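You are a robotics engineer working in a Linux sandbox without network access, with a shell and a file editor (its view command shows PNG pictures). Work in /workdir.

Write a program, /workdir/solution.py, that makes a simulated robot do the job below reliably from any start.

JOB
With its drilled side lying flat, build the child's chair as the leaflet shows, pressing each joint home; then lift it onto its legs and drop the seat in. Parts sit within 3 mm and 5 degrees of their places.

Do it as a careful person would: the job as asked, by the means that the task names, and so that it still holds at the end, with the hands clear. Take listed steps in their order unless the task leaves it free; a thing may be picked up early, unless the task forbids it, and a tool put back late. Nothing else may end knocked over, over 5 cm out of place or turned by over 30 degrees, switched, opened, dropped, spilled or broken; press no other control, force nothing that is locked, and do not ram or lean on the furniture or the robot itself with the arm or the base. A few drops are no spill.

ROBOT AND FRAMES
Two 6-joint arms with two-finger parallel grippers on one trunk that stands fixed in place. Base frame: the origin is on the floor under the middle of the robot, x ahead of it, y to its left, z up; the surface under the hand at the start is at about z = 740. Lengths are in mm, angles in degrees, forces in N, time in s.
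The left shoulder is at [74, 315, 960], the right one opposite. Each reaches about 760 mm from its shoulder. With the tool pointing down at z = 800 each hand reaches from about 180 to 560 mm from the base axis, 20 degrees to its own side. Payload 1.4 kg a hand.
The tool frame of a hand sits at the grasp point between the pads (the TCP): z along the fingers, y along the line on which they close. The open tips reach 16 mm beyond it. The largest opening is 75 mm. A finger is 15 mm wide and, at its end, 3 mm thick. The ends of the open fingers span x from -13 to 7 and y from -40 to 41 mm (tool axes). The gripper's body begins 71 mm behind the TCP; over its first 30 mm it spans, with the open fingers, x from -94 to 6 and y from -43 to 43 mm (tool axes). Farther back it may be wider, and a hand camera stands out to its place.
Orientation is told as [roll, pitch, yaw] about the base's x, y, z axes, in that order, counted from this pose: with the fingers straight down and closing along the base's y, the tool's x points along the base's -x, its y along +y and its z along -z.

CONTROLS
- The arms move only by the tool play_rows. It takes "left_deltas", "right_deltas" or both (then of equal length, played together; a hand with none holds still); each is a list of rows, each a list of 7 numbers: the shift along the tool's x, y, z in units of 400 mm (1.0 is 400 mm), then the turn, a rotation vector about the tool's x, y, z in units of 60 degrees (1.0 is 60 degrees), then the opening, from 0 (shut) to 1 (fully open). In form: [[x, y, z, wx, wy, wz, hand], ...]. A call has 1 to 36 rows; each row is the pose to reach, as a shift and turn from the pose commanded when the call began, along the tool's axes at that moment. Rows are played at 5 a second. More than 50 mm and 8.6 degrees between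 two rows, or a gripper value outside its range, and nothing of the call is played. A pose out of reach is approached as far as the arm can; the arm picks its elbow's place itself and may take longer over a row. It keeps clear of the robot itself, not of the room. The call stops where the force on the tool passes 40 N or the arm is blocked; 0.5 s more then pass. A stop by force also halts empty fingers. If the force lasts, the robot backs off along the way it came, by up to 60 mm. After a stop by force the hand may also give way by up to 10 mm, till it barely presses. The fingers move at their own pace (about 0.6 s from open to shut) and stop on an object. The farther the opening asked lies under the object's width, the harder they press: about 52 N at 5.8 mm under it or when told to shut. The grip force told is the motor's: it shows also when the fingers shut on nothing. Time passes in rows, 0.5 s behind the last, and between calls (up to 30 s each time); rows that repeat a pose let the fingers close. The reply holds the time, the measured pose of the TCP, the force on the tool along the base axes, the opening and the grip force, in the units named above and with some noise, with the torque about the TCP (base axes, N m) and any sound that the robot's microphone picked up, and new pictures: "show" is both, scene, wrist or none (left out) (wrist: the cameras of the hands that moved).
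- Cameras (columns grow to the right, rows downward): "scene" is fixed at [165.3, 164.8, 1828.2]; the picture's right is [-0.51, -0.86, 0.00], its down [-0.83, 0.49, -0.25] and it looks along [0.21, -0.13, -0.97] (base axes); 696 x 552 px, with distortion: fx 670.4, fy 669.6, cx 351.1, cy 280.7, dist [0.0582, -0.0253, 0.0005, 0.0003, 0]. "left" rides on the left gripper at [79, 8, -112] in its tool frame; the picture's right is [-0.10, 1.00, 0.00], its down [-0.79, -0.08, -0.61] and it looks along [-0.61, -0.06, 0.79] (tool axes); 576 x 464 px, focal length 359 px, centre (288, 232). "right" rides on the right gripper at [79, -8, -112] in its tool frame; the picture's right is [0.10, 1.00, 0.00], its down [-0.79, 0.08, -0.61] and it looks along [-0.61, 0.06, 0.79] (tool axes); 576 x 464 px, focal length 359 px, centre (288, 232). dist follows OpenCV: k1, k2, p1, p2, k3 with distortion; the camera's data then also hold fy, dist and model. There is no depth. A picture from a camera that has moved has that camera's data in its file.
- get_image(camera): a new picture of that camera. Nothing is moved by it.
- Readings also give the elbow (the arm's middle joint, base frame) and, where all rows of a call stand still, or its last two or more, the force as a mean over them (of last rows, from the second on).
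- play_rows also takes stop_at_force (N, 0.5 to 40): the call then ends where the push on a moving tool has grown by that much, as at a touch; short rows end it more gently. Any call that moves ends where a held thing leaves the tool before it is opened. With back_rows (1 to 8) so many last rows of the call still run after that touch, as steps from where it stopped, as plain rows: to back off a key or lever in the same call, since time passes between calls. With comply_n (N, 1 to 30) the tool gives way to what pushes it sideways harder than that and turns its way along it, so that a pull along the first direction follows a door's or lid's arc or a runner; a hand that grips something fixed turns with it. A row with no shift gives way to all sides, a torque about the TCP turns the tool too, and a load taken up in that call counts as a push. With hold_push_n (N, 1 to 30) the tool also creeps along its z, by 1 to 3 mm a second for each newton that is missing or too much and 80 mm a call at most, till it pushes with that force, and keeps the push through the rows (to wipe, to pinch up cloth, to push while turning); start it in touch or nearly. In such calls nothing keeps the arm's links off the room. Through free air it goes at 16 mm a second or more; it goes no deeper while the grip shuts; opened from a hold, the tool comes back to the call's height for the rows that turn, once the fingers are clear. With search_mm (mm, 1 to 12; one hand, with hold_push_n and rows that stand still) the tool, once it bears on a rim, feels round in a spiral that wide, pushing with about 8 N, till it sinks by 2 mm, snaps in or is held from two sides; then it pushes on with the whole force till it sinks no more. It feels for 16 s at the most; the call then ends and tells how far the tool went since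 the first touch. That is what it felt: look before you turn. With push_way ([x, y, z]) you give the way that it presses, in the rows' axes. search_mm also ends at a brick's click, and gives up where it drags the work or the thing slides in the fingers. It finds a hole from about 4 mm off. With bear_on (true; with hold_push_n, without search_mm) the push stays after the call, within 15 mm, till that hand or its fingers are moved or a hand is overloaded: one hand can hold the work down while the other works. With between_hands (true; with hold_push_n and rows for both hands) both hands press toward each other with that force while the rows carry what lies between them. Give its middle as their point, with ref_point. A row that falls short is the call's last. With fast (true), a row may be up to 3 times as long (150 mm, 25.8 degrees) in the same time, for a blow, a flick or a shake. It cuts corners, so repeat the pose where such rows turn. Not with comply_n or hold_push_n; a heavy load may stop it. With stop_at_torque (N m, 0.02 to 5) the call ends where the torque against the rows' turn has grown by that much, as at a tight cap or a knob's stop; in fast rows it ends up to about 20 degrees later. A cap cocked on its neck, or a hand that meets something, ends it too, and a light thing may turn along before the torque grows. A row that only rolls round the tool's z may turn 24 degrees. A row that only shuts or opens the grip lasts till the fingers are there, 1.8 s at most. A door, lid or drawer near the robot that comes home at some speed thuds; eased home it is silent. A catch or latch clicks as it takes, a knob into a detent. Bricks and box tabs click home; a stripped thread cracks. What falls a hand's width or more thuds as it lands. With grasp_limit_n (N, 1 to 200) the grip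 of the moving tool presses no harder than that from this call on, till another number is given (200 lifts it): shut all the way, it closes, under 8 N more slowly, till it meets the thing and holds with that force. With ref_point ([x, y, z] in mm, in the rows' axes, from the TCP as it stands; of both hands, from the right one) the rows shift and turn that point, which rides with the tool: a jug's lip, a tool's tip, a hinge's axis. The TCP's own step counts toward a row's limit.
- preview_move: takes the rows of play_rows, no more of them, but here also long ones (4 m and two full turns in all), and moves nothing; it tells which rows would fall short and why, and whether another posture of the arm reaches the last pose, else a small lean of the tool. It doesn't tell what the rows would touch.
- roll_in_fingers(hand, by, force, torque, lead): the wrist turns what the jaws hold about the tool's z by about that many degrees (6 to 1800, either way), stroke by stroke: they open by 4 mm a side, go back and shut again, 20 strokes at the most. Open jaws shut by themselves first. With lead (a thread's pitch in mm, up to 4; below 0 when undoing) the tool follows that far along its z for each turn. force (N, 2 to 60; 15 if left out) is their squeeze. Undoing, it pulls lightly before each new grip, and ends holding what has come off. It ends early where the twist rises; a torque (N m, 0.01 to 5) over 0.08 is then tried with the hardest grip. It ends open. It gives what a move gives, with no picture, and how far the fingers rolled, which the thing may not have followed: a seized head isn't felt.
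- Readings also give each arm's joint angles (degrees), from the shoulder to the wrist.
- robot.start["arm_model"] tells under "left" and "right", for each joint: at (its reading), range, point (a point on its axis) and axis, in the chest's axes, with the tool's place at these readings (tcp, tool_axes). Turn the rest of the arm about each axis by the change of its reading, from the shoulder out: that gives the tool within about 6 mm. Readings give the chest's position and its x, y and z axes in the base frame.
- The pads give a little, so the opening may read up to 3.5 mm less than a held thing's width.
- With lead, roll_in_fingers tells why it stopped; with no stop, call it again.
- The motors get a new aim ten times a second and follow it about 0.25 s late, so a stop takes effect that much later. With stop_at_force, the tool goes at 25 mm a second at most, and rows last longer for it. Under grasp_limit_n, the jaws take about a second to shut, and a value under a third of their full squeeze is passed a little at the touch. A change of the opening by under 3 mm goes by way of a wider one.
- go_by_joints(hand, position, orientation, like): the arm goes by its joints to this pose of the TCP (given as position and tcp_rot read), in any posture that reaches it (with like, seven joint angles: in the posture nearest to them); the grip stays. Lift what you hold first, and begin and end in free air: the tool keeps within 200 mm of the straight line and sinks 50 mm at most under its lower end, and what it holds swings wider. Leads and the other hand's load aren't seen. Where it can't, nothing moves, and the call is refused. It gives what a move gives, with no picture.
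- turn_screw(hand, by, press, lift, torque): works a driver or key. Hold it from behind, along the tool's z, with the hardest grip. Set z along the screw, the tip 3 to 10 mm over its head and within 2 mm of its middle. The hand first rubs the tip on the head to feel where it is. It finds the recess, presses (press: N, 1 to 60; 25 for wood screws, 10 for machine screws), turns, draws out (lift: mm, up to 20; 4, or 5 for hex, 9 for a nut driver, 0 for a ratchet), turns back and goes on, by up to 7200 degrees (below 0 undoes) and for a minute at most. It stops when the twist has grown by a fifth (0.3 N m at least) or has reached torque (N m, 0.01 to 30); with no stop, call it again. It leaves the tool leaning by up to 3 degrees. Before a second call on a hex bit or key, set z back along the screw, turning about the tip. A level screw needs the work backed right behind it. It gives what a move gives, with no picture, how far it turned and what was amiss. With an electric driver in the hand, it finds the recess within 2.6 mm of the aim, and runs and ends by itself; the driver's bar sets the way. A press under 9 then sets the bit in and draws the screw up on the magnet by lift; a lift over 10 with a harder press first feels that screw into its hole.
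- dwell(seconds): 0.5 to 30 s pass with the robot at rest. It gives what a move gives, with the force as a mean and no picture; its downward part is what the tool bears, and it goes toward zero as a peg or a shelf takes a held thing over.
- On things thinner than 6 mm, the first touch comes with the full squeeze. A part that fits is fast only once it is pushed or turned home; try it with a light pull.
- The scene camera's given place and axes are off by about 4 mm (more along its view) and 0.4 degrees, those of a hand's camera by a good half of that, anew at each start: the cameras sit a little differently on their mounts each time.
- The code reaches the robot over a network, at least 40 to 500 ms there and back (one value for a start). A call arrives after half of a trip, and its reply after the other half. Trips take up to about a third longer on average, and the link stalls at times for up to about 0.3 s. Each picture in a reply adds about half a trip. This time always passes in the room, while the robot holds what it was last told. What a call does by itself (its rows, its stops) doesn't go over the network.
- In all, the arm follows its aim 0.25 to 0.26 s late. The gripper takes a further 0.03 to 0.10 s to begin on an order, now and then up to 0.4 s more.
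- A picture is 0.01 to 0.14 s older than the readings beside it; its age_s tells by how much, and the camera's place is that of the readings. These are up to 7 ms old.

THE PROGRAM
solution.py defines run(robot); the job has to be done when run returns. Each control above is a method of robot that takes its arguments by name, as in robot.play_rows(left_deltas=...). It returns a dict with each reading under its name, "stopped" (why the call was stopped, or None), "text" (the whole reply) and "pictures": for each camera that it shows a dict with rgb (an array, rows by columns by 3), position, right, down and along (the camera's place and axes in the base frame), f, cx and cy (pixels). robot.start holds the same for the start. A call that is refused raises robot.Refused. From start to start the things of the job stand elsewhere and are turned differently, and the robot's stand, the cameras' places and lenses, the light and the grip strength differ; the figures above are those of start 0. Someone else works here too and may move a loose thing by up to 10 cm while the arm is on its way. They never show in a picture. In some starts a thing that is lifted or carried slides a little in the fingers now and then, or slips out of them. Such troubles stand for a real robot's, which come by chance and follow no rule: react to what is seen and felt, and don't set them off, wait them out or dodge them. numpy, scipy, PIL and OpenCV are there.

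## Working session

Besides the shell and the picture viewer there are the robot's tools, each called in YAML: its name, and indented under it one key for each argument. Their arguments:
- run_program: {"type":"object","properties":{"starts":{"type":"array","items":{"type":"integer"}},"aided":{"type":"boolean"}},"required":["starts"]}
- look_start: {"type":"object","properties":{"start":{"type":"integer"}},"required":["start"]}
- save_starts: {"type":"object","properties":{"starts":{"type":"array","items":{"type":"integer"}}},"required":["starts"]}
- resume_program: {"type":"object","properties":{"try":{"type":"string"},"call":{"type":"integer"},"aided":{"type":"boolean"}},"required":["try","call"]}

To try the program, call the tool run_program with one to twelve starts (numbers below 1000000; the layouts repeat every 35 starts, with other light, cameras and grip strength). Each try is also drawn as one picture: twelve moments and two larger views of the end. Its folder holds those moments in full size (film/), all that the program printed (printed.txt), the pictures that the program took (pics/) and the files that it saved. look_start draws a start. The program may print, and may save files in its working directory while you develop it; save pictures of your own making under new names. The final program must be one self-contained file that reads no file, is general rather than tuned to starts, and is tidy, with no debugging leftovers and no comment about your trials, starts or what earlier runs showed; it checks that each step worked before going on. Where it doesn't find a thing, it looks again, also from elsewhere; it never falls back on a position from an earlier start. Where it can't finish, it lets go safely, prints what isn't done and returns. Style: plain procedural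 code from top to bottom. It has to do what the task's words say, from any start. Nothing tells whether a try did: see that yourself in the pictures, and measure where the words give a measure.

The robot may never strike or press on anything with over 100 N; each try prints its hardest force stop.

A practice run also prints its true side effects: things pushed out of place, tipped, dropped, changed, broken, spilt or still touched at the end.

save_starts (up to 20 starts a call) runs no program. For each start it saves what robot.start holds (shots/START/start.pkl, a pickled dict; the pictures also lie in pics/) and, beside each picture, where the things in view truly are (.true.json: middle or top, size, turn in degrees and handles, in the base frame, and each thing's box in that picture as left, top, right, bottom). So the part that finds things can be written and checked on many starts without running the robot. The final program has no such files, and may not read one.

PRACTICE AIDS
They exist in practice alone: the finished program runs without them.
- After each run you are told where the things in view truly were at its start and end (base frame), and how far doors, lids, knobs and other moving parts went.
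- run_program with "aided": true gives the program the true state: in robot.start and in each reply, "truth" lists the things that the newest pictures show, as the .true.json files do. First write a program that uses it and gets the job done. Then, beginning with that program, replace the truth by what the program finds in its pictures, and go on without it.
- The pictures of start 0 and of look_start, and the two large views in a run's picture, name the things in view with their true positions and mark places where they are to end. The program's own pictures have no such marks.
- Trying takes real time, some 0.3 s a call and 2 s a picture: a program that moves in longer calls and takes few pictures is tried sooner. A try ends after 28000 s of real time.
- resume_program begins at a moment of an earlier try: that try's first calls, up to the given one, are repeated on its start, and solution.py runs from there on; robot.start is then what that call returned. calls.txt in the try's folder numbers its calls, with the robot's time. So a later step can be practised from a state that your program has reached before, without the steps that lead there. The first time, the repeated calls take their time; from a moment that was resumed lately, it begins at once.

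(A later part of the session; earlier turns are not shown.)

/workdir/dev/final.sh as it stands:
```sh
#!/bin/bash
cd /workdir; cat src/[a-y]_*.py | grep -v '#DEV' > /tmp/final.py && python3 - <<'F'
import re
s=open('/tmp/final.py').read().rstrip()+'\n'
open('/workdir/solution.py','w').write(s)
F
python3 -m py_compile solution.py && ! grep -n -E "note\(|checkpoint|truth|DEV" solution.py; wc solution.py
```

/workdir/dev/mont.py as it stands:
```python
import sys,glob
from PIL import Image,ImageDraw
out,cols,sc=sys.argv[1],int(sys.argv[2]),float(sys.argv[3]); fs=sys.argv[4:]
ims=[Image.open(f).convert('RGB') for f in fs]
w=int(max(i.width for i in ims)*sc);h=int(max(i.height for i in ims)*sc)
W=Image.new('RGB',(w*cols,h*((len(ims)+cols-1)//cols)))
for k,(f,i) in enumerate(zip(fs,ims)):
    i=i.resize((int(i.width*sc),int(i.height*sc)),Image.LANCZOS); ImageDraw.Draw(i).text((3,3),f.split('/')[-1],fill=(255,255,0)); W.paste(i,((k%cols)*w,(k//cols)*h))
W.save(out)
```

```bash
cd /workdir && sed -n 331,611p src/h_build.py
```

```text
def press_joints(robot):
    for k in (0, 2, 3, 1, 4, 5):
        press_joint(robot, k)
    loosen("upper", spread((0, 0, 0.5), (0.15, 0.15, 0)))
    track(look_from_above(robot, apply(where("upper"), (*HOLES[1], 0)), 280))
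    note('pressed', untwist(inv(UPPER_PLACE) @ THINGS["upper"]["T"]) / spread(1, 1))  #DEV
    if not in_place("upper", UPPER_PLACE):
        loosen("upper", spread((0, 0, 3), (1, 1, 0)))
        raise Mishap("the second side does not sit home")
    HEARD["pop"] = False


# ---------------------------------------------------------------- standing the chair up, and its seat

SEAT_PLACE = pose(np.array([[0, 0, 1], [-1, 0, 0], [0, -1, 0]]), (-1, 2, 119))
SEAT_CORNERS = np.array([(112, 108, -4), (112, -108, -4), (-78, 0, -4)])
SKEW = 5 * DEG
FEET = np.array(list(itertools.product([-200], (-110, 110), (-9, 247))))


def seat_grasps():
    """Grasps of the seat's front edge that point about at its middle."""
    return [(abs(y) / 300 + abs(swerve), tool_pose((-103, y, -4.5), np.arctan2(-y, 103) + swerve, np.pi / 2, roll), 9)
            for y in (-70, -35, 0, 35, 70) for swerve in (-0.2, 0, 0.2) for roll in (-np.pi / 2, np.pi / 2)]


def tipped_about(point, degrees):
    """Raises the seat's front and lowers its back."""
    return pose(rot(1, degrees * DEG), point) @ inv(shift(*point))


def seat_tilts():
    """A wrist that cannot lie level takes the seat at a slant; the seat then tips to suit the fingers."""
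    return [(dip / 30, where("seat") @ tipped_about((-103, 0, -4.5), dip)) for dip in range(0, 25, 6)]


def plan_seat():
    return choose(SIDE, "seat", seat_grasps(), [seat_tilts()] + [[(0, where("lower") @ seat_at(24, out))] for out in (0, 30)], 20)


def seat_effort(holds, around, T):
    """The cost of bringing the seat to the chair at the pose T, in the best of these holds."""
    far, near = (T @ seat_at(20, out) for out in (70, 0))
    options = cheapest_first((cost + sum(strain(hand, S @ G, inv(G)[:3, 3], 3) for S in (far, near)), hand, G) for cost, hand, G in holds)
    return min((cost + crowding(hand, far @ G, around[hand], 26) for cost, hand, G in options[:2]), default=np.inf)


def chair_grasps():
    """Grasps of a side frame's own seat rail, from outside or from the seat's side, in line with the centre of mass,
    and of a back leg. A rail between the frames is no handle: the chair's weight can turn it on its dowels."""
    grasps = [(abs(lean) / 100, S @ tool_pose((0, 0, 0), yaw, lean * DEG), 36) for yaw in (-np.pi / 2, np.pi / 2)
              for S in (shift(-28, -34, 238), pose(rot(0, np.pi), (-28, -34, 0))) for lean in (-12, 12, *range(-40, 41, 8))]
    grasps += [(0.5, pose(rot(1, np.pi / 2), (-26, -26, z)) @ tool_pose((0, 0, 0), -np.pi / 2, lean * DEG), 15)
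               for z in (0.5, 238.5) for lean in (32, 36)]
    return grasps + [(0.5 + abs(lean) / 100, tool_pose((3 + max(lean, 0) / 8, -96, 240), 0, lean * DEG), 28) for lean in (-15, 0, 15, 30)]


def chair_spots():
    """Free poses for the chair, standing or lying, each with the cost of putting the seat in there."""
    def rated(spots):
        return [(seat_effort(holds, around, T), T) for T in free_spots("lower", (T for T in spots if on_table(apply(T, FEET), 30)), 26)]

    plans = (choose([hand], "seat", [option], [seat_tilts()], 60) for hand in SIDE for option in seat_grasps())
    holds = cheapest_first((plan["cost"], plan["hand"], plan["G"]) for plan in plans if plan is not NO_PLAN)[:12]
    around = {hand: obstacles(hand, "lower", parked=True) for hand in SIDE}
    spots = rated(pose(rot(2, yaw) @ rot(1, -np.pi / 2), (x, y, TABLE + 200)) @ shift(0, 0, -119)
                  for x, y, yaw in RANDOM.uniform((300, -500, -np.pi), (680, 420, np.pi), (10000, 3)))
    spots += rated(shift(x, y, 0) @ T @ pose(rot(0, yaw)) for _, T in cheapest_first(spots)[:50]
                   for x, y, yaw in RANDOM.normal(size=(12, 3)) * (30, 30, 0.12))
    flat = (pose(rot(2, yaw), (x, y, TABLE + 9)) for x, y, yaw in RANDOM.uniform((250, -400, -np.pi), (600, 400, np.pi), (16000, 3)))
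    return spots + [(np.inf, T) for T in itertools.islice(free_spots("lower", flat, 20), 500)]


def hops(costs, efforts):
    """The cheapest series of (hold, spot, next spot) from spot 0 on. Each hold has its costs at all spots,
    and an effort remains at the last spot."""
    left = efforts
    for _ in range(5):
        onward = (costs + left).min(1)
        left = np.minimum(efforts, (costs + onward[:, None]).min(0) + 1)
    series, spot = [], 0
    while left[spot] < efforts[spot]:
        hold = np.argmin(costs[:, spot] + onward)
        series.append((hold, spot, np.argmin(costs[hold] + left)))
        spot = series[-1][2]
    return series


def plan_chair_moves(options):
    """Plans that take the chair from the first of these rated spots to a good one. The costs are guessed from
    the arms' reach, and worked out in full only along the series that looks best."""
    def plan(hold, *places):
        return choose([holds[hold][0]], "lower", [holds[hold][1]], [[(0, spots[k])] for k in places], rises[list(places)])

    def guess(hand, G, T, rise):
        cost = strain(hand, T @ G)
        return cost if cost == np.inf else cost + strain(hand, shift(0, 0, rise) @ T @ G, apply(inv(G), centre), weight)

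    efforts, spots = map(np.array, zip(*options))
    holds, (centre, weight) = list(itertools.product(SIDE, chair_grasps())), heft("lower")
    rises = np.where(spots[:, 2, 0] > 0.9, 38, 20)
    costs = np.array([[cost / 2 + guess(hand, G, *place) for place in zip(spots, rises)] for hand, (cost, G, _) in holds])
    known, blocked = set(), 0
    while len(known) < 4000 and blocked < 8:
        series = hops(costs, efforts)
        unknown = {(hold, k) for hold, *places in series for k in places} - known
        for hold, k in unknown:
            costs[hold, k] = plan(hold, k)["cost"] - holds[hold][1][0] / 2
        known |= unknown
        if not unknown:
            stuck = next((hold for hold, here, there in series if not has_way(plan(hold, there, here))), None)
            note('hops', len(known), len(spots), [(round(float(costs[g, i]), 1), round(float(costs[g, j]), 1), round(float(efforts[j]), 1)) for g, i, j in series], stuck)  #DEV
            if stuck is None:
                return [plan(hold, there, here) for hold, here, there in series]
            costs[stuck], blocked = np.inf, blocked + 1
    return []


def seat_cost():
    return plan_seat()["cost"] if where("lower")[2, 0] > 0.9 else np.inf


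def stand_up(robot):
    """Lifts the chair onto its legs, in as many moves as it takes to get it to where a hand can bring the seat."""
    spots = chair_spots()
    for _ in range(6):
        plans = plan_chair_moves([(seat_cost(), where("lower"))] + spots)
        if plans:
            carry(robot, plans[0])
            note('chair', apply(where("lower"), (0, 0, 119)), np.arctan2(*where("lower")[1::-1, 1]) / DEG // 1); checkpoint('chair set down')  #DEV
        if len(plans) < 2 and seat_cost() < np.inf:
            return
        if not plans:
            break
    raise Mishap("the chair cannot be stood where an arm can bring the seat")


def seat_at(up, out, lead=1, side=0, skew=0):
    """The seat's pose in the chair, raised and drawn forward. Of the two corners that pass between the back legs,
    lead names one; side shifts the seat that way, and a skew holds the other corner back."""
    x, y, _ = SEAT_CORNERS[0]
    return shift(up, out, 0) @ SEAT_PLACE @ pose(rot(2, -lead * skew), (x, lead * (y + side), 0)) @ shift(-x, -lead * y, 0)


def seat_height():
    """How far the seat's highest cleat is above its place. One that rests on a rail is 14 mm above."""
    return offsets("seat", "lower", SEAT_PLACE, np.vstack([s["corners"] for s in SEAT[2:]]))[:, 0].max()


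def take_seat(robot):
    """Lifts the seat from its stand, or draws it off the chair. Gives the hand."""
    plan = plan_seat()
    if plan is NO_PLAN:
        raise Mishap("no arm can take the seat to the chair")
    tilt, on_chair = inv(where("seat")) @ plan["poses"][0], rides_on("seat", "lower")
    hand = grasp(robot, dict(plan, G=tilt @ plan["G"]))
    put("seat", inv(plan["G"]), np.zeros(6), hand)
    loosen("seat", spread((2.5, 0.5, 2.5), 2), where(hand))
    lift(robot, hand, 16 if on_chair else 50 + 200 * tilt[0, 2])
    if on_chair:
        ARMS[hand]["source"] = None, where("seat stand")
        draw_seat_out(robot, hand)
    return hand


def draw_seat_out(robot, hand):
    for out in (8 + offsets("seat", "lower", SEAT_PLACE, SEAT_CORNERS)[:, 1].max(), 48):
        ease(robot, hand, holding_at(hand, "lower", seat_at(26, out)))


def thread_seat(robot, hand, watcher, lead):
    """Takes one back corner of the seat between the back legs, leans it on its leg and swings the other in.
    Tells whether both got in."""
    if not line_up(robot, hand, "lower", seat_at(26, 36, lead, -9, SKEW), SEAT_CORNERS[:2], watcher, [2]):
        return False
    checkpoint('seat lined up')  #DEV
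    for side, skew in ((-9, SKEW), (5, SKEW), (5, 0)):
        reply = ease(robot, hand, holding_at(hand, "lower", seat_at(25, 17, lead, side, skew)), "none" if skew else "wrist", pace=4)
    loosen("lower", lying(5, 2))
    loosen("seat", spread((1, 0.3, 1), (0.5, 1.5, 0.5)), where(hand))
    seen = check_hold(hand, picture(robot, watcher)).get("lower", 1) > 0.5
    check_hold(hand, view_in(reply, hand))
    note('threaded', seen, offsets("seat", "lower", SEAT_PLACE, SEAT_CORNERS).ravel(), truth("seat"), truth("lower"))  #DEV
    return seen and offsets("seat", "lower", SEAT_PLACE, SEAT_CORNERS[:2])[:, 1].max() < 24.5


def seat_tipped(hand, up, degrees):
    """The tool's pose that holds the seat's back this far over its rail and its front higher."""
    return holding_at(hand, "lower", seat_at(up, 3) @ tipped_about((96, 0, -9), degrees))


def sink_seat(robot, hand, watcher):
    """Lowers the seat, back first, till the cleats under it are between the rails. Tells whether they are."""
    line_up(robot, hand, "lower", seat_at(21, 4), SEAT_CORNERS, watcher, [2])
    for radius in (0, 3, 6):
        if radius:
            stir(robot, hand, seat_tipped(hand, 5, 2.5), where(hand)[:3, 3], radius)
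        check_hold(hand, view_in(ease(robot, hand, seat_tipped(hand, -1, 3.5), "wrist", pace=4), hand))
        note('seat down', seat_height(), offsets("seat", "lower", SEAT_PLACE, SEAT_CORNERS).ravel(), truth("seat"))  #DEV
        if offsets("seat", "lower", SEAT_PLACE, SEAT_CORNERS[:2])[:, 0].max() < 8:
            return True
    return False


def let_seat_drop(robot, hand):
    """Rests the seat's back on its rail and opens the fingers so high up that the lower one cannot strike the front rail.
    Then it eases the front down on that finger and draws it out."""
    ARMS[hand].update(burden=(np.zeros(3), 1.5), bias=ARMS[hand]["empty bias"])
    for _ in range(2):
        ease(robot, hand, seat_tipped(hand, 0, 5), learn=0.6, pace=4)
    note('seat tipped', offsets("seat", "lower", SEAT_PLACE, SEAT_CORNERS).ravel(), truth("seat"))  #DEV
    set_jaws(robot, hand, ARMS[hand]["width"] + 6)
    ease(robot, hand, seat_tipped(hand, 0, 3), pace=2)
    note('seat eased', offsets("seat", "lower", SEAT_PLACE, SEAT_CORNERS).ravel(), truth("seat"))  #DEV
    return release(robot, hand, "lower", 6, where("lower")[:3, :2] @ (0.1, 1))


def lower_seat(robot):
    """Slides the seat's notches round the back legs and lowers it onto the rails."""
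    hand = take_seat(robot)
    lead = min((1, -1), key=lambda lead: strain(hand, holding_at(hand, "lower", seat_at(25, 30, lead, 0, SKEW))))
    watcher = bring_near(robot, hand, "lower", seat_at(45, 65), SEAT_CORNERS + 10 * UP)
    for swerve in (0.6, -0.6, None):
        if thread_seat(robot, hand, watcher, lead) and sink_seat(robot, hand, watcher):
            break
        draw_seat_out(robot, hand)
        if swerve is None:
            raise Mishap("the seat does not go in")
        loosen("lower", lying(5, 2))
        view = watch(robot, hand, SEAT_CORNERS + 10 * UP, swerve)
        watcher, lead = view["camera"], -lead
        if check_hold(hand, view).get("lower", 1) < 0.5:
            raise missed("lower")
    checkpoint('seat down')  #DEV
    reply = let_seat_drop(robot, hand)
    put("seat", seat_at(0, 4), spread((4, 4, 3), 1), "lower")
    loosen("lower", lying(3, 1))
    track(picture(robot, watcher))
    track(view_in(reply, hand))
    note('seat left', untwist(inv(SEAT_PLACE) @ THINGS["seat"]["T"]) / spread(1, 1), truth("seat"), truth("lower"))  #DEV


def push_seat_home(robot):
    """The fingers draw the seat forward as they leave; their tips push it back against the legs."""
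    def tips(out):
        reach = max(G[0, :3] @ (x, 0, 16) for x in (-4, 7))
        return where("lower") @ SEAT_PLACE @ shift(-9 - reach - out, 0, 1) @ G

    plan = choose(SIDE, "seat", seat_grasps(), [[(0, where("lower") @ seat_at(0, 48))]], 0)
    if plan is NO_PLAN:
        raise Mishap("no arm can push the seat home")
    hand, G = plan["hand"], plan["G"]
    park(robot, PARTNER[hand])
    ARMS[hand]["opening"] = 4
    track(view_in(travel(robot, hand, joints_for(hand, tips(28)), "wrist"), hand))
    ease(robot, hand, tips(-6), pace=4)
    reply = glide(robot, hand, tips(30), "wrist")
    put("seat", seat_at(THINGS["seat"]["T"][0, 3] - SEAT_PLACE[0, 3], 1), spread(3, 1), "lower")
    loosen("lower", lying(3, 1))
    track(view_in(reply, hand))


def drop_seat_in(robot):
    if JOB["setbacks"] and not rides_on("seat", "lower") and seat_cost() == np.inf:
        stand_up(robot)
    if not rides_on("seat", "lower") or seat_height() > 6 or JOB["setbacks"] > 2:
        lower_seat(robot)
    for swerve in (0, 0.6, -0.6):
        if seat_height() < 6:
            push_seat_home(robot)
        loosen("seat", spread(5, 1.5))
        share = track(look_from_above(robot, where("seat")[:3, 3], 280, swerve)).get("seat", 0)
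        track(picture(robot, "scene"))
        note('seat pushed', share, untwist(inv(SEAT_PLACE) @ THINGS["seat"]["T"]) / spread(1, 1), truth("seat"), truth("lower"))  #DEV
        if share > 0.7 and in_place("seat", SEAT_PLACE):
            return
    raise Mishap("the seat does not lie in its place")
```

```bash
cd /workdir && cp -r src /tmp/src_030 && dev/final.sh && python3 -m pyflakes solution.py 2>/dev/null; grep -n -E "open\(|pickle|_pk|import " solution.py; cp solution.py /tmp/final_031.py
```

```text
  2503  15456 116836 solution.py
6:import contextlib
7:import itertools
9:import cv2
10:import numpy as np
11:from scipy.spatial import ConvexHull
12:from scipy.spatial.transform import Rotation
```

run_program:
  starts: [1000,1001,1002,1003,1004,1005,1006,1007,1008,1009]

```text
start 1000: the program ran to its end; ended at 1841 s after 538 calls; force stops 0; side effects: none; picture: runs/031_start1000/film.png
truly, at the start (base frame, mm): left side frame middle [413.0, -30.0, 749.0], turned -88.0 degrees; chair dowel middle [449.0, 328.0, 765.0], turned -90.0 degrees; chair dowel middle [449.0, 296.0, 765.0], turned -90.0 degrees; chair dowel middle [449.0, 264.0, 765.0], turned -90.0 degrees; chair dowel middle [449.0, 232.0, 765.0], turned -90.0 degrees; chair dowel middle [494.0, 328.0, 765.0], turned -90.0 degrees; chair dowel middle [494.0, 296.0, 765.0], turned -90.0 degrees; chair dowel middle [494.0, 264.0, 765.0], turned -90.0 degrees; chair dowel middle [494.0, 232.0, 765.0], turned -90.0 degrees; chair dowel middle [539.0, 328.0, 765.0], turned -90.0 degrees; chair dowel middle [539.0, 296.0, 765.0], turned -90.0 degrees; chair dowel middle [539.0, 264.0, 765.0], turned -90.0 degrees; chair dowel middle [539.0, 232.0, 765.0], turned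 -90.0 degrees; drop-in seat middle [575.0, -330.0, 797.0], turned -90.0 degrees; pine seat rail middle [295.0, -201.0, 758.0], turned -88.0 degrees; pine seat rail middle [283.0, -256.0, 758.0], turned -91.0 degrees
truly, at the end (base frame, mm): left side frame middle [469.0, 106.0, 940.0], turned 10.0 degrees; drop-in seat middle [488.0, -12.0, 928.0], turned -80.0 degrees; pine seat rail middle [395.0, -28.0, 912.0], turned -170.0 degrees; thin stretcher middle [584.0, 6.0, 825.0], turned -170.0 degrees; thin stretcher middle [395.0, -28.0, 825.0], turned 157.0 degrees; wide back rail middle [585.0, 6.0, 1108.0], turned -170.0 degrees; wide back rail middle [585.0, 6.0, 1025.0], turned -170.0 degrees; right side frame middle [511.0, -128.0, 940.0], turned 10.0 degrees
Setback: rail 2 is not where it was.
Setback: too little of rail 3 is in sight.
The chair stands, with its seat in.

start 1001: the program ran to its end; ended at 1853 s after 559 calls; force stops 0; side effects: none; picture: runs/031_start1001/film.png
truly, at the start (base frame, mm): left side frame middle [405.0, 70.0, 749.0], turned -89.0 degrees; chair dowel middle [449.0, 428.0, 765.0], turned -90.0 degrees; chair dowel middle [449.0, 396.0, 765.0], turned -90.0 degrees; chair dowel middle [449.0, 364.0, 765.0], turned -90.0 degrees; chair dowel middle [449.0, 332.0, 765.0], turned -90.0 degrees; chair dowel middle [494.0, 428.0, 765.0], turned -90.0 degrees; chair dowel middle [494.0, 396.0, 765.0], turned -90.0 degrees; chair dowel middle [494.0, 364.0, 765.0], turned -90.0 degrees; chair dowel middle [494.0, 332.0, 765.0], turned -90.0 degrees; chair dowel middle [539.0, 428.0, 765.0], turned -90.0 degrees; chair dowel middle [539.0, 396.0, 765.0], turned -90.0 degrees; chair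 dowel middle [539.0, 364.0, 765.0], turned -90.0 degrees; chair dowel middle [539.0, 332.0, 765.0], turned -90.0 degrees; drop-in seat middle [575.0, -230.0, 797.0], turned -90.0 degrees; pine seat rail middle [313.0, -76.0, 758.0], turned -90.0 degrees; pine seat rail middle [276.0, -145.0, 758.0], turned -91.0 degrees
truly, at the end (base frame, mm): left side frame middle [507.0, 498.0, 940.0], turned -11.0 degrees; drop-in seat middle [480.0, 382.0, 928.0], turned -101.0 degrees; pine seat rail middle [389.0, 400.0, 913.0], turned -11.0 degrees; thin stretcher middle [577.0, 362.0, 825.0], turned -11.0 degrees; thin stretcher middle [389.0, 401.0, 825.0], turned -11.0 degrees; wide back rail middle [578.0, 362.0, 1108.0], turned 169.0 degrees; wide back rail middle [578.0, 362.0, 1025.0], turned 169.0 degrees; right side frame middle [460.0, 264.0, 940.0], turned -11.0 degrees
Setback: too little of rail 5 is in sight.
The chair stands, with its seat in.

start 1002: the program ran to its end; ended at 1713 s after 515 calls; force stops 0; side effects: none; picture: runs/031_start1002/film.png
truly, at the start (base frame, mm): left side frame middle [422.0, -29.0, 749.0], turned -93.0 degrees; chair dowel middle [449.0, 328.0, 765.0], turned -90.0 degrees; chair dowel middle [449.0, 296.0, 765.0], turned -90.0 degrees; chair dowel middle [449.0, 264.0, 765.0], turned -90.0 degrees; chair dowel middle [449.0, 232.0, 765.0], turned -90.0 degrees; chair dowel middle [494.0, 328.0, 765.0], turned -90.0 degrees; chair dowel middle [494.0, 296.0, 765.0], turned -90.0 degrees; chair dowel middle [494.0, 264.0, 765.0], turned -90.0 degrees; chair dowel middle [494.0, 232.0, 765.0], turned -90.0 degrees; chair dowel middle [539.0, 328.0, 765.0], turned -90.0 degrees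; chair dowel middle [539.0, 296.0, 765.0], turned -90.0 degrees; chair dowel middle [539.0, 264.0, 765.0], turned -90.0 degrees; chair dowel middle [539.0, 232.0, 765.0], turned -90.0 degrees; drop-in seat middle [575.0, -330.0, 797.0], turned -90.0 degrees; pine seat rail middle [333.0, -197.0, 758.0], turned -89.0 degrees; pine seat rail middle [311.0, -259.0, 758.0], turned -93.0 degrees
truly, at the end (base frame, mm): left side frame middle [411.0, 366.0, 940.0], turned 19.0 degrees; drop-in seat middle [448.0, 253.0, 928.0], turned -71.0 degrees; pine seat rail middle [359.0, 222.0, 912.0], turned 19.0 degrees; thin stretcher middle [359.0, 222.0, 825.0], turned -161.0 degrees; wide back rail middle [541.0, 285.0, 1108.0], turned -161.0 degrees; wide back rail middle [541.0, 285.0, 1025.0], turned -161.0 degrees; right side frame middle [489.0, 141.0, 940.0], turned 19.0 degrees
Setback: too little of rail 3 is in sight.
The chair stands, with its seat in.

start 1003: the program ran to its end; ended at 1635 s after 499 calls; force stops 0; side effects: none; picture: runs/031_start1003/film.png
truly, at the start (base frame, mm): left side frame middle [477.0, -28.0, 749.0], turned -85.0 degrees; chair dowel middle [549.0, 328.0, 765.0], turned -90.0 degrees; chair dowel middle [549.0, 296.0, 765.0], turned -90.0 degrees; chair dowel middle [549.0, 264.0, 765.0], turned -90.0 degrees; chair dowel middle [549.0, 232.0, 765.0], turned -90.0 degrees; chair dowel middle [594.0, 328.0, 765.0], turned -90.0 degrees; chair dowel middle [594.0, 296.0, 765.0], turned -90.0 degrees; chair dowel middle [594.0, 264.0, 765.0], turned -90.0 degrees; chair dowel middle [594.0, 232.0, 765.0], turned -90.0 degrees; chair dowel middle [639.0, 328.0, 765.0], turned -90.0 degrees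; chair dowel middle [639.0, 296.0, 765.0], turned -90.0 degrees; chair dowel middle [639.0, 264.0, 765.0], turned -90.0 degrees; chair dowel middle [639.0, 232.0, 765.0], turned -90.0 degrees; drop-in seat middle [675.0, -330.0, 797.0], turned -90.0 degrees; pine seat rail middle [399.0, -182.0, 758.0], turned -89.0 degrees; pine seat rail middle [434.0, -236.0, 758.0], turned -86.0 degrees
truly, at the end (base frame, mm): left side frame middle [645.0, 378.0, 940.0], turned -27.0 degrees; drop-in seat middle [587.0, 273.0, 928.0], turned -117.0 degrees; pine seat rail middle [505.0, 316.0, 912.0], turned 153.0 degrees; thin stretcher middle [505.0, 316.0, 825.0], turned 153.0 degrees; wide back rail middle [675.0, 228.0, 1108.0], turned 153.0 degrees; wide back rail middle [675.0, 228.0, 1025.0], turned 153.0 degrees; right side frame middle [536.0, 166.0, 940.0], turned -27.0 degrees
The chair stands, with its seat in.

start 1004: the program ran to its end; ended at 1848 s after 503 calls; force stops 0; side effects: none; picture: runs/031_start1004/film.png
truly, at the start (base frame, mm): left side frame middle [373.0, -1.0, 749.0], turned 94.0 degrees; chair dowel middle [449.0, 378.0, 765.0], turned -90.0 degrees; chair dowel middle [449.0, 346.0, 765.0], turned -90.0 degrees; chair dowel middle [449.0, 314.0, 765.0], turned -90.0 degrees; chair dowel middle [449.0, 282.0, 765.0], turned -90.0 degrees; chair dowel middle [494.0, 378.0, 765.0], turned -90.0 degrees; chair dowel middle [494.0, 346.0, 765.0], turned -90.0 degrees; chair dowel middle [494.0, 314.0, 765.0], turned -90.0 degrees; chair dowel middle [494.0, 282.0, 765.0], turned -90.0 degrees; chair dowel middle [539.0, 378.0, 765.0], turned -90.0 degrees; chair dowel middle [539.0, 346.0, 765.0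], turned -90.0 degrees; chair dowel middle [539.0, 314.0, 765.0], turned -90.0 degrees; chair dowel middle [539.0, 282.0, 765.0], turned -90.0 degrees; drop-in seat middle [575.0, -280.0, 797.0], turned -90.0 degrees; pine seat rail middle [315.0, -164.0, 758.0], turned -93.0 degrees; pine seat rail middle [288.0, -209.0, 758.0], turned -93.0 degrees
truly, at the end (base frame, mm): left side frame middle [452.0, 210.0, 940.0], turned 7.0 degrees; drop-in seat middle [464.0, 91.0, 928.0], turned -83.0 degrees; pine seat rail middle [561.0, 104.0, 912.0], turned 7.0 degrees; pine seat rail middle [370.0, 81.0, 912.0], turned 7.0 degrees; thin stretcher middle [370.0, 81.0, 825.0], turned -173.0 degrees; wide back rail middle [561.0, 104.0, 1025.0], turned -173.0 degrees; wide back rail middle [562.0, 103.0, 1108.0], turned -173.0 degrees; right side frame middle [480.0, -26.0, 940.0], turned 7.0 degrees
The chair stands, with its seat in.

start 1005: the program ran to its end; ended at 1718 s after 537 calls; force stops 0; side effects: none; picture: runs/031_start1005/film.png
truly, at the start (base frame, mm): left side frame middle [449.0, -52.0, 749.0], turned -94.0 degrees; chair dowel middle [499.0, 328.0, 765.0], turned -90.0 degrees; chair dowel middle [499.0, 296.0, 765.0], turned -90.0 degrees; chair dowel middle [499.0, 264.0, 765.0], turned -90.0 degrees; chair dowel middle [499.0, 232.0, 765.0], turned -90.0 degrees; chair dowel middle [544.0, 328.0, 765.0], turned -90.0 degrees; chair dowel middle [544.0, 296.0, 765.0], turned -90.0 degrees; chair dowel middle [544.0, 264.0, 765.0], turned -90.0 degrees; chair dowel middle [544.0, 232.0, 765.0], turned -90.0 degrees; chair dowel middle [589.0, 328.0, 765.0], turned -90.0 degrees; chair dowel middle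 [589.0, 296.0, 765.0], turned -90.0 degrees; chair dowel middle [589.0, 264.0, 765.0], turned -90.0 degrees; chair dowel middle [589.0, 232.0, 765.0], turned -90.0 degrees; drop-in seat middle [625.0, -330.0, 797.0], turned -90.0 degrees; pine seat rail middle [354.0, -201.0, 758.0], turned -90.0 degrees; pine seat rail middle [331.0, -246.0, 758.0], turned -87.0 degrees
truly, at the end (base frame, mm): left side frame middle [558.0, 400.0, 940.0], turned -15.0 degrees; drop-in seat middle [523.0, 286.0, 928.0], turned -105.0 degrees; pine seat rail middle [619.0, 260.0, 912.0], turned -15.0 degrees; pine seat rail middle [434.0, 310.0, 912.0], turned -15.0 degrees; thin stretcher middle [434.0, 311.0, 825.0], turned 165.0 degrees; wide back rail middle [619.0, 260.0, 1025.0], turned -15.0 degrees; wide back rail middle [619.0, 260.0, 1108.0], turned 165.0 degrees; right side frame middle [495.0, 170.0, 940.0], turned -15.0 degrees
The chair stands, with its seat in.

start 1006: the program ran to its end; ended at 2078 s after 599 calls; force stops 0; side effects: none; picture: runs/031_start1006/film.png
truly, at the start (base frame, mm): left side frame middle [483.0, -32.0, 749.0], turned -89.0 degrees; chair dowel middle [499.0, 328.0, 765.0], turned -90.0 degrees; chair dowel middle [499.0, 296.0, 765.0], turned -90.0 degrees; chair dowel middle [499.0, 264.0, 765.0], turned -90.0 degrees; chair dowel middle [499.0, 232.0, 765.0], turned -90.0 degrees; chair dowel middle [544.0, 328.0, 765.0], turned -90.0 degrees; chair dowel middle [544.0, 296.0, 765.0], turned -90.0 degrees; chair dowel middle [544.0, 264.0, 765.0], turned -90.0 degrees; chair dowel middle [544.0, 232.0, 765.0], turned -90.0 degrees; chair dowel middle [589.0, 328.0, 765.0], turned -90.0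 degrees; chair dowel middle [589.0, 296.0, 765.0], turned -90.0 degrees; chair dowel middle [589.0, 264.0, 765.0], turned -90.0 degrees; chair dowel middle [589.0, 232.0, 765.0], turned -90.0 degrees; drop-in seat middle [625.0, -330.0, 797.0], turned -90.0 degrees; pine seat rail middle [373.0, -179.0, 758.0], turned -87.0 degrees; pine seat rail middle [383.0, -256.0, 758.0], turned -87.0 degrees
truly, at the end (base frame, mm): left side frame middle [578.0, 393.0, 940.0], turned -22.0 degrees; drop-in seat middle [532.0, 283.0, 928.0], turned -111.0 degrees; thin stretcher middle [444.0, 318.0, 826.0], turned 158.0 degrees; wide back rail middle [624.0, 246.0, 1025.0], turned 158.0 degrees; wide back rail middle [624.0, 246.0, 1108.0], turned 158.0 degrees; right side frame middle [490.0, 171.0, 940.0], turned -22.0 degrees
Setback: lower has slipped out of the fingers.
Setback: lower has slipped out of the fingers.
The chair stands, with its seat in.

start 1007: the program ran to its end; ended at 1759 s after 545 calls; force stops 0; side effects: none; picture: runs/031_start1007/film.png
truly, at the start (base frame, mm): left side frame middle [420.0, -55.0, 749.0], turned -93.0 degrees; chair dowel middle [449.0, 328.0, 765.0], turned -90.0 degrees; chair dowel middle [449.0, 296.0, 765.0], turned -90.0 degrees; chair dowel middle [449.0, 264.0, 765.0], turned -90.0 degrees; chair dowel middle [449.0, 232.0, 765.0], turned -90.0 degrees; chair dowel middle [494.0, 328.0, 765.0], turned -90.0 degrees; chair dowel middle [494.0, 296.0, 765.0], turned -90.0 degrees; chair dowel middle [494.0, 264.0, 765.0], turned -90.0 degrees; chair dowel middle [494.0, 232.0, 765.0], turned -90.0 degrees; chair dowel middle [539.0, 328.0, 765.0], turned -90.0 degrees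; chair dowel middle [539.0, 296.0, 765.0], turned -90.0 degrees; chair dowel middle [539.0, 264.0, 765.0], turned -90.0 degrees; chair dowel middle [539.0, 232.0, 765.0], turned -90.0 degrees; drop-in seat middle [575.0, -330.0, 797.0], turned -90.0 degrees; pine seat rail middle [319.0, -204.0, 758.0], turned -89.0 degrees; pine seat rail middle [309.0, -252.0, 758.0], turned -87.0 degrees
truly, at the end (base frame, mm): left side frame middle [371.0, 384.0, 940.0], turned 13.0 degrees; drop-in seat middle [395.0, 268.0, 928.0], turned -77.0 degrees; thin stretcher middle [303.0, 247.0, 825.0], turned -167.0 degrees; wide back rail middle [491.0, 288.0, 1108.0], turned -167.0 degrees; wide back rail middle [491.0, 288.0, 1025.0], turned 13.0 degrees; right side frame middle [423.0, 151.0, 940.0], turned 13.0 degrees
Setback: rail 4 has slipped out of the fingers.
The chair stands, with its seat in.

start 1008: the program ran to its end; ended at 1556 s after 488 calls; force stops 0; side effects: none; picture: runs/031_start1008/film.png
truly, at the start (base frame, mm): left side frame middle [499.0, 10.0, 749.0], turned -85.0 degrees; chair dowel middle [549.0, 378.0, 765.0], turned -90.0 degrees; chair dowel middle [549.0, 346.0, 765.0], turned -90.0 degrees; chair dowel middle [549.0, 314.0, 765.0], turned -90.0 degrees; chair dowel middle [549.0, 282.0, 765.0], turned -90.0 degrees; chair dowel middle [594.0, 378.0, 765.0], turned -90.0 degrees; chair dowel middle [594.0, 346.0, 765.0], turned -90.0 degrees; chair dowel middle [594.0, 314.0, 765.0], turned -90.0 degrees; chair dowel middle [594.0, 282.0, 765.0], turned -90.0 degrees; chair dowel middle [639.0, 378.0, 765.0], turned -90.0 degrees; chair dowel middle [639.0, 346.0, 765.0], turned -90.0 degrees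; chair dowel middle [639.0, 314.0, 765.0], turned -90.0 degrees; chair dowel middle [639.0, 282.0, 765.0], turned -90.0 degrees; drop-in seat middle [675.0, -280.0, 797.0], turned -90.0 degrees; pine seat rail middle [427.0, -159.0, 758.0], turned -95.0 degrees; pine seat rail middle [414.0, -203.0, 758.0], turned -90.0 degrees
truly, at the end (base frame, mm): left side frame middle [636.0, 440.0, 940.0], turned -23.0 degrees; drop-in seat middle [588.0, 331.0, 928.0], turned -112.0 degrees; wide back rail middle [679.0, 293.0, 1108.0], turned 157.0 degrees; wide back rail middle [679.0, 293.0, 1025.0], turned -23.0 degrees; right side frame middle [544.0, 220.0, 940.0], turned -23.0 degrees
The chair stands, with its seat in.

start 1009: the program ran to its end; ended at 1743 s after 524 calls; force stops 0; side effects: none; picture: runs/031_start1009/film.png
truly, at the start (base frame, mm): left side frame middle [419.0, 19.0, 749.0], turned -85.0 degrees; chair dowel middle [449.0, 378.0, 765.0], turned -90.0 degrees; chair dowel middle [449.0, 346.0, 765.0], turned -90.0 degrees; chair dowel middle [449.0, 314.0, 765.0], turned -90.0 degrees; chair dowel middle [449.0, 282.0, 765.0], turned -90.0 degrees; chair dowel middle [494.0, 378.0, 765.0], turned -90.0 degrees; chair dowel middle [494.0, 346.0, 765.0], turned -90.0 degrees; chair dowel middle [494.0, 314.0, 765.0], turned -90.0 degrees; chair dowel middle [494.0, 282.0, 765.0], turned -90.0 degrees; chair dowel middle [539.0, 378.0, 765.0], turned -90.0 degrees; chair dowel middle [539.0, 346.0, 765.0], turned -90.0 degrees; chair dowel middle [539.0, 314.0, 765.0], turned -90.0 degrees; chair dowel middle [539.0, 282.0, 765.0], turned -90.0 degrees; drop-in seat middle [575.0, -280.0, 797.0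], turned -90.0 degrees; pine seat rail middle [315.0, -158.0, 758.0], turned -91.0 degrees; pine seat rail middle [298.0, -210.0, 758.0], turned -87.0 degrees
truly, at the end (base frame, mm): left side frame middle [477.0, 189.0, 940.0], turned 6.0 degrees; drop-in seat middle [486.0, 70.0, 928.0], turned -84.0 degrees; pine seat rail middle [393.0, 61.0, 912.0], turned -174.0 degrees; thin stretcher middle [393.0, 61.0, 825.0], turned -174.0 degrees; wide back rail middle [584.0, 80.0, 1108.0], turned -174.0 degrees; wide back rail middle [584.0, 80.0, 1025.0], turned -174.0 degrees; right side frame middle [500.0, -48.0, 940.0], turned 6.0 degrees
The chair stands, with its seat in.
```

```bash
cd /workdir && ls runs/031_start1000 runs/031_start1000/film | head -40; ls runs/031_start1000/pics | tail -8; python3 - <<'E'
import json,glob
seen={}
for f in glob.glob('shots/*/pics/*.true.json')[:60]+glob.glob('start0/pics/*.true.json'):
    d=json.load(open(f))
    for t in (d if isinstance(d,list) else d.get('things',d)):
        if 'stretcher' in str(t):
            seen[str(t)[:400]]=1
for k in list(seen)[:4]: print(k)
E
```

```text
runs/031_start1000:
calls.txt
film
film.png
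pics
printed.txt
solution.py

runs/031_start1000/film:
00_0s.png
01_42s.png
02_125s.png
03_210s.png
04_328s.png
05_531s.png
06_826s.png
07_910s.png
08_1128s.png
09_1322s.png
10_1630s.png
11_1841s.png
585_left.json
585_left.png
588_left.json
588_left.png
590_right.json
590_right.png
591_scene.json
591_scene.png
```

View /workdir/runs/031_start1000/film.png

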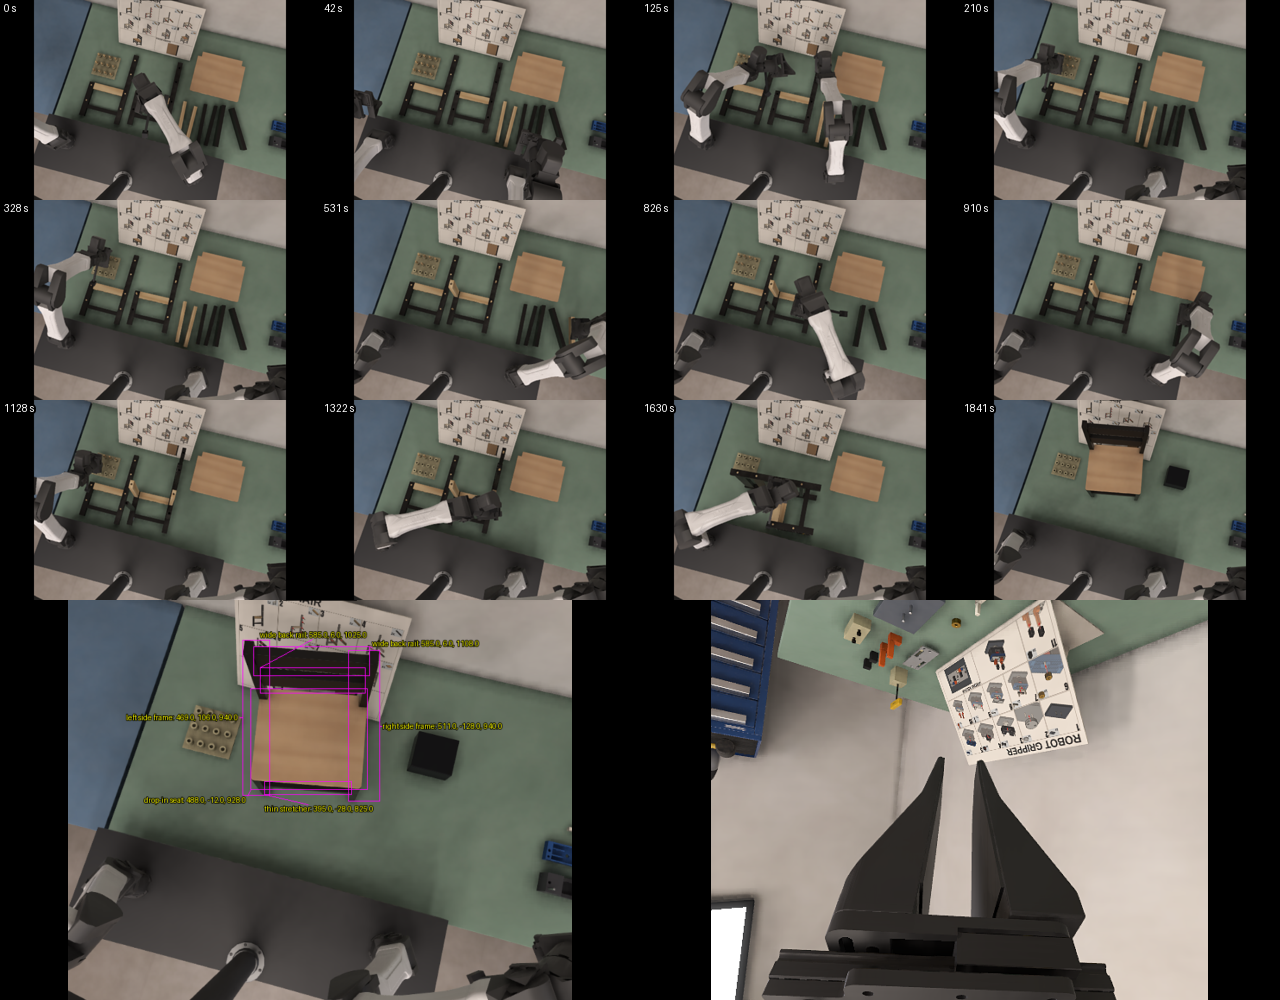

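```bash
cd /workdir && ls shots | head -3; ls shots/$(ls shots | head -1); ls pics | head -5; python3 - <<'E'
import json,glob
n=0
for f in glob.glob('**/*.true.json',recursive=True):
    s=open(f).read()
    if 'stretcher' in s:
        d=json.loads(s)
        L=d if isinstance(d,list) else [x for v in d.values() if isinstance(v,list) for x in v]
        for t in L:
            if 'stretcher' in str(t): print(f,t); n+=1
    if n>3: break
E
ls runs/031_start1000/pics/*.png | tail -45 | xargs -n1 basename | tr '\n' ' '
```

```text
0
1
10
pics
start.pkl
shots/4/pics/000_scene.true.json {'name': 'thin stretcher', 'centre': [370.0, -354.0, 749.0], 'size': [18.0, 18.0, 220.0], 'yaw': -91.0, 'tilt': 90, 'foot_top_z': [740.0, 758.0], 'box': [398, 165, 487, 204]}
shots/4/pics/000_scene.true.json {'name': 'thin stretcher', 'centre': [368.0, -403.0, 749.0], 'size': [18.0, 18.0, 220.0], 'yaw': -90.0, 'tilt': 90, 'foot_top_z': [740.0, 758.0], 'box': [406, 159, 494, 190]}
shots/4/pics/000_right.true.json {'name': 'thin stretcher', 'centre': [370.0, -354.0, 749.0], 'size': [18.0, 18.0, 220.0], 'yaw': -91.0, 'tilt': 90, 'foot_top_z': [740.0, 758.0], 'box': [58, 0, 123, 205]}
shots/4/pics/000_right.true.json {'name': 'thin stretcher', 'centre': [368.0, -403.0, 749.0], 'size': [18.0, 18.0, 220.0], 'yaw': -90.0, 'tilt': 90, 'foot_top_z': [740.0, 758.0], 'box': [0, 0, 77, 198]}
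477_right.png 484_left.png 486_left.png 492_left.png 498_right.png 503_right.png 508_right.png 513_right.png 518_right.png 521_left.png 522_left.png 525_left.png 529_left.png 535_left.png 537_right.png 538_right.png 541_right.png 544_right.png 549_right.png 551_right.png 553_right.png 556_right.png 558_right.png 559_left.png 560_right.png 561_left.png 564_right.png 565_left.png 566_right.png 567_left.png 568_right.png 569_left.png 570_right.png 571_left.png 572_right.png 573_left.png 574_right.png 575_left.png 576_right.png 582_right.png 583_left.png 585_left.png 588_left.png 590_right.png 591_scene.png 
```

```bash
cd /workdir && P=runs/031_start1000/pics; python3 dev/mont.py v/m.png 3 1.0 $P/521_left.png $P/525_left.png $P/535_left.png $P/541_right.png $P/549_right.png $P/559_left.png $P/558_right.png $P/585_left.png $P/590_right.png
```

```text
(no output)
```

View /workdir/v/m.png

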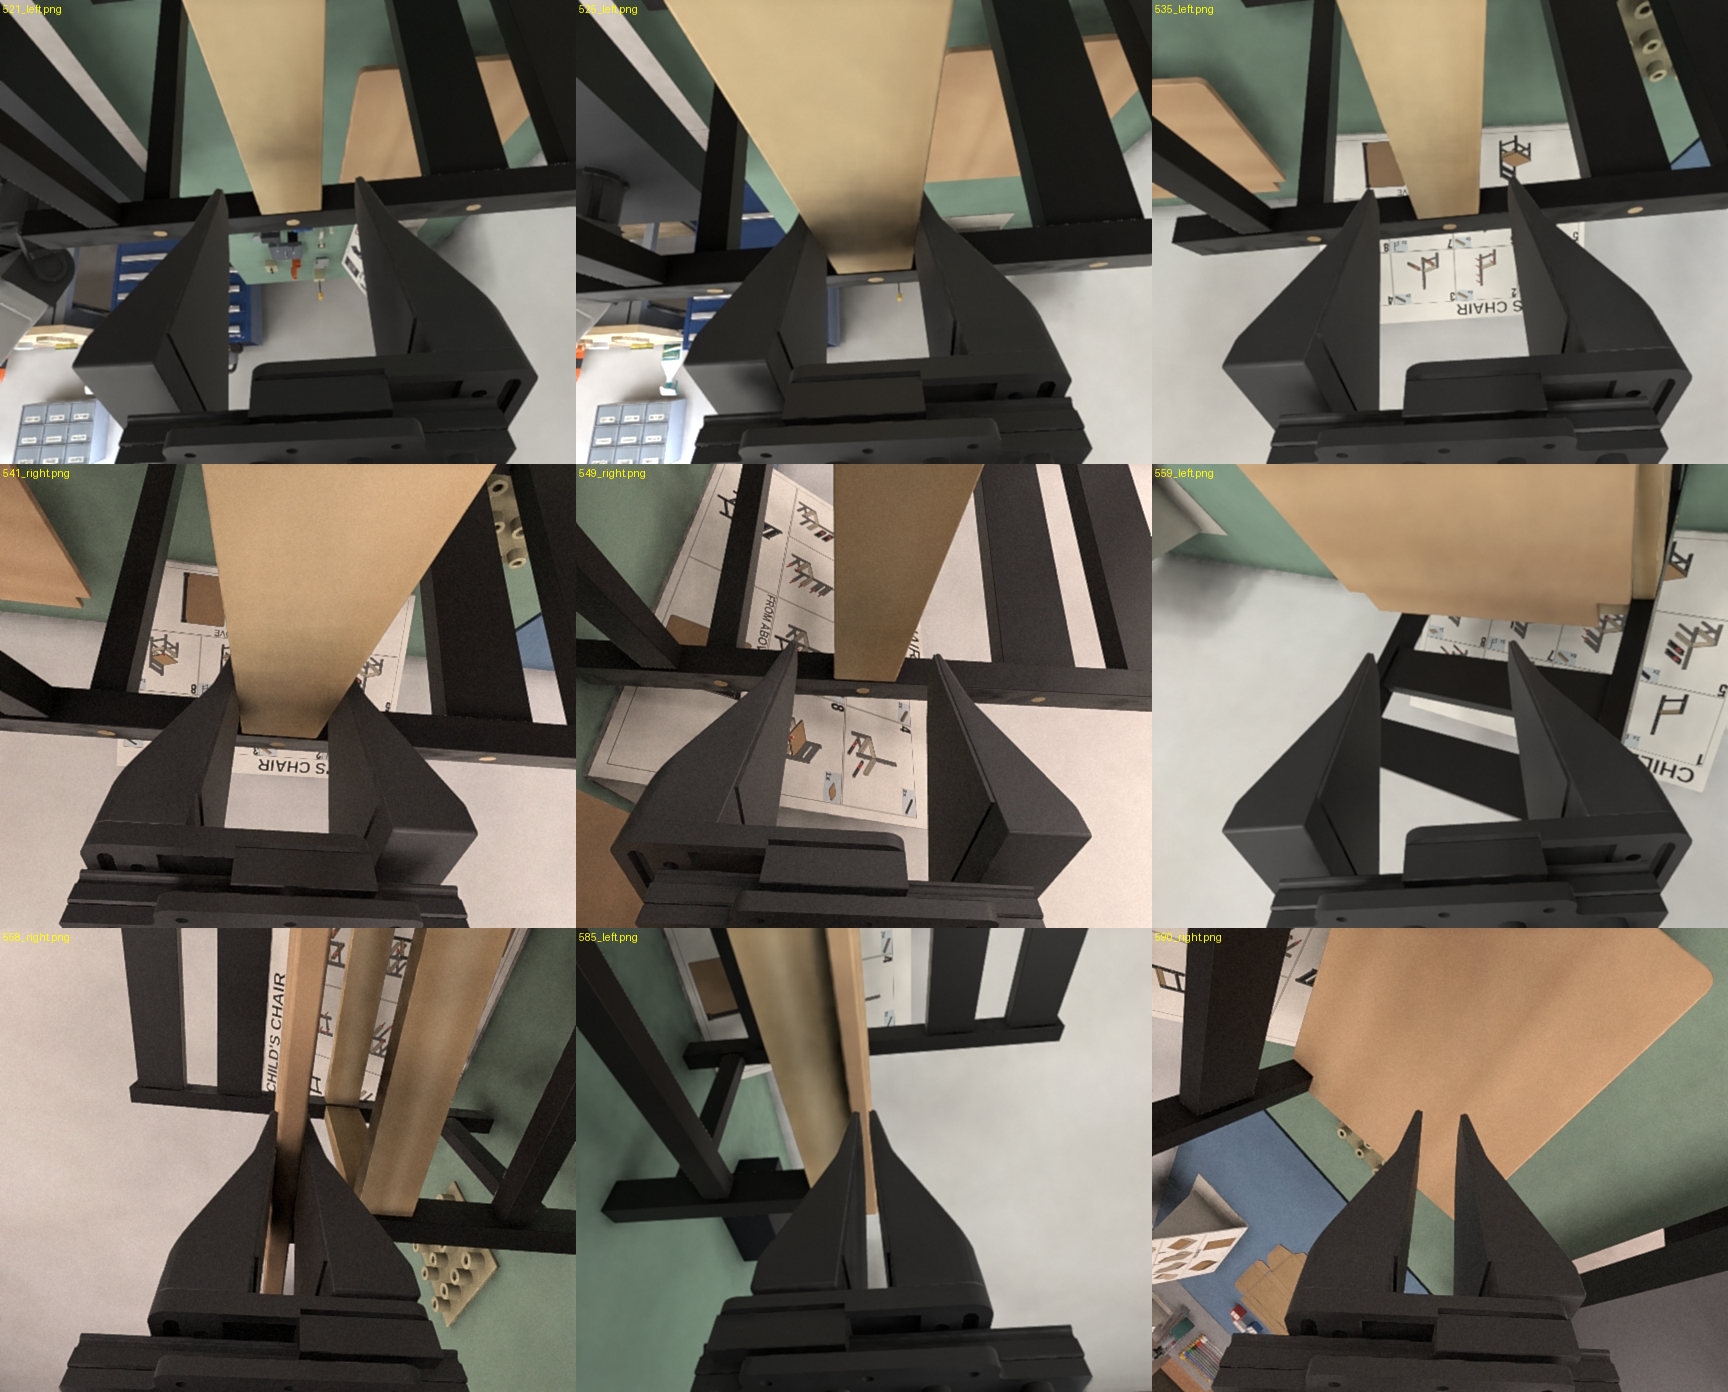

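```bash
cd /workdir && head -c 1200 runs/031_start1006/calls.txt; echo; grep -n -i -E "thud|left the tool|pop|crack|blocked" runs/031_start100*/calls.txt | cut -c1-260 | head -30
```

```text
1 4.1 s play_rows
2 8.0 s play_rows
3 13.0 s play_rows
4 19.4 s play_rows
5 26.5 s play_rows
6 31.6 s play_rows
7 38.4 s play_rows
8 43.9 s play_rows
9 77.3 s play_rows
10 82.6 s play_rows
11 85.6 s play_rows
12 89.2 s play_rows
13 90.7 s play_rows
14 93.6 s play_rows
15 94.9 s go_by_joints
16 100.8 s play_rows
17 101.0 s get_image
18 107.4 s play_rows
19 121.6 s play_rows
20 133.7 s play_rows
21 136.7 s play_rows
22 140.3 s play_rows
23 141.7 s play_rows
24 144.3 s play_rows
25 148.2 s play_rows
26 151.5 s play_rows
27 154.3 s play_rows
28 156.7 s play_rows
29 158.1 s play_rows
30 160.5 s play_rows
31 166.9 s play_rows
32 172.2 s play_rows
33 177.0 s play_rows
34 180.2 s play_rows
35 182.4 s play_rows
36 184.6 s play_rows
37 186.0 s play_rows
38 188.3 s play_rows
39 193.4 s play_rows
40 196.6 s play_rows
41 199.0 s play_rows
42 201.5 s play_rows
43 204.0 s play_rows
44 207.2 s play_rows
45 209.5 s play_rows
46 212.7 s play_rows
47 214.7 s play_rows
48 216.1 s play_rows
49 218.5 s play_rows
50 223.5 s play_rows
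51 227.9 s play_rows
52 231.0 s play_rows
53 233.2 s play_rows
54 235.4 s play_rows
55 236.8 s play_rows
56 239.2 s play_rows
57 244.9 s play_rows
58 248.3 s play_rows
59 25
```

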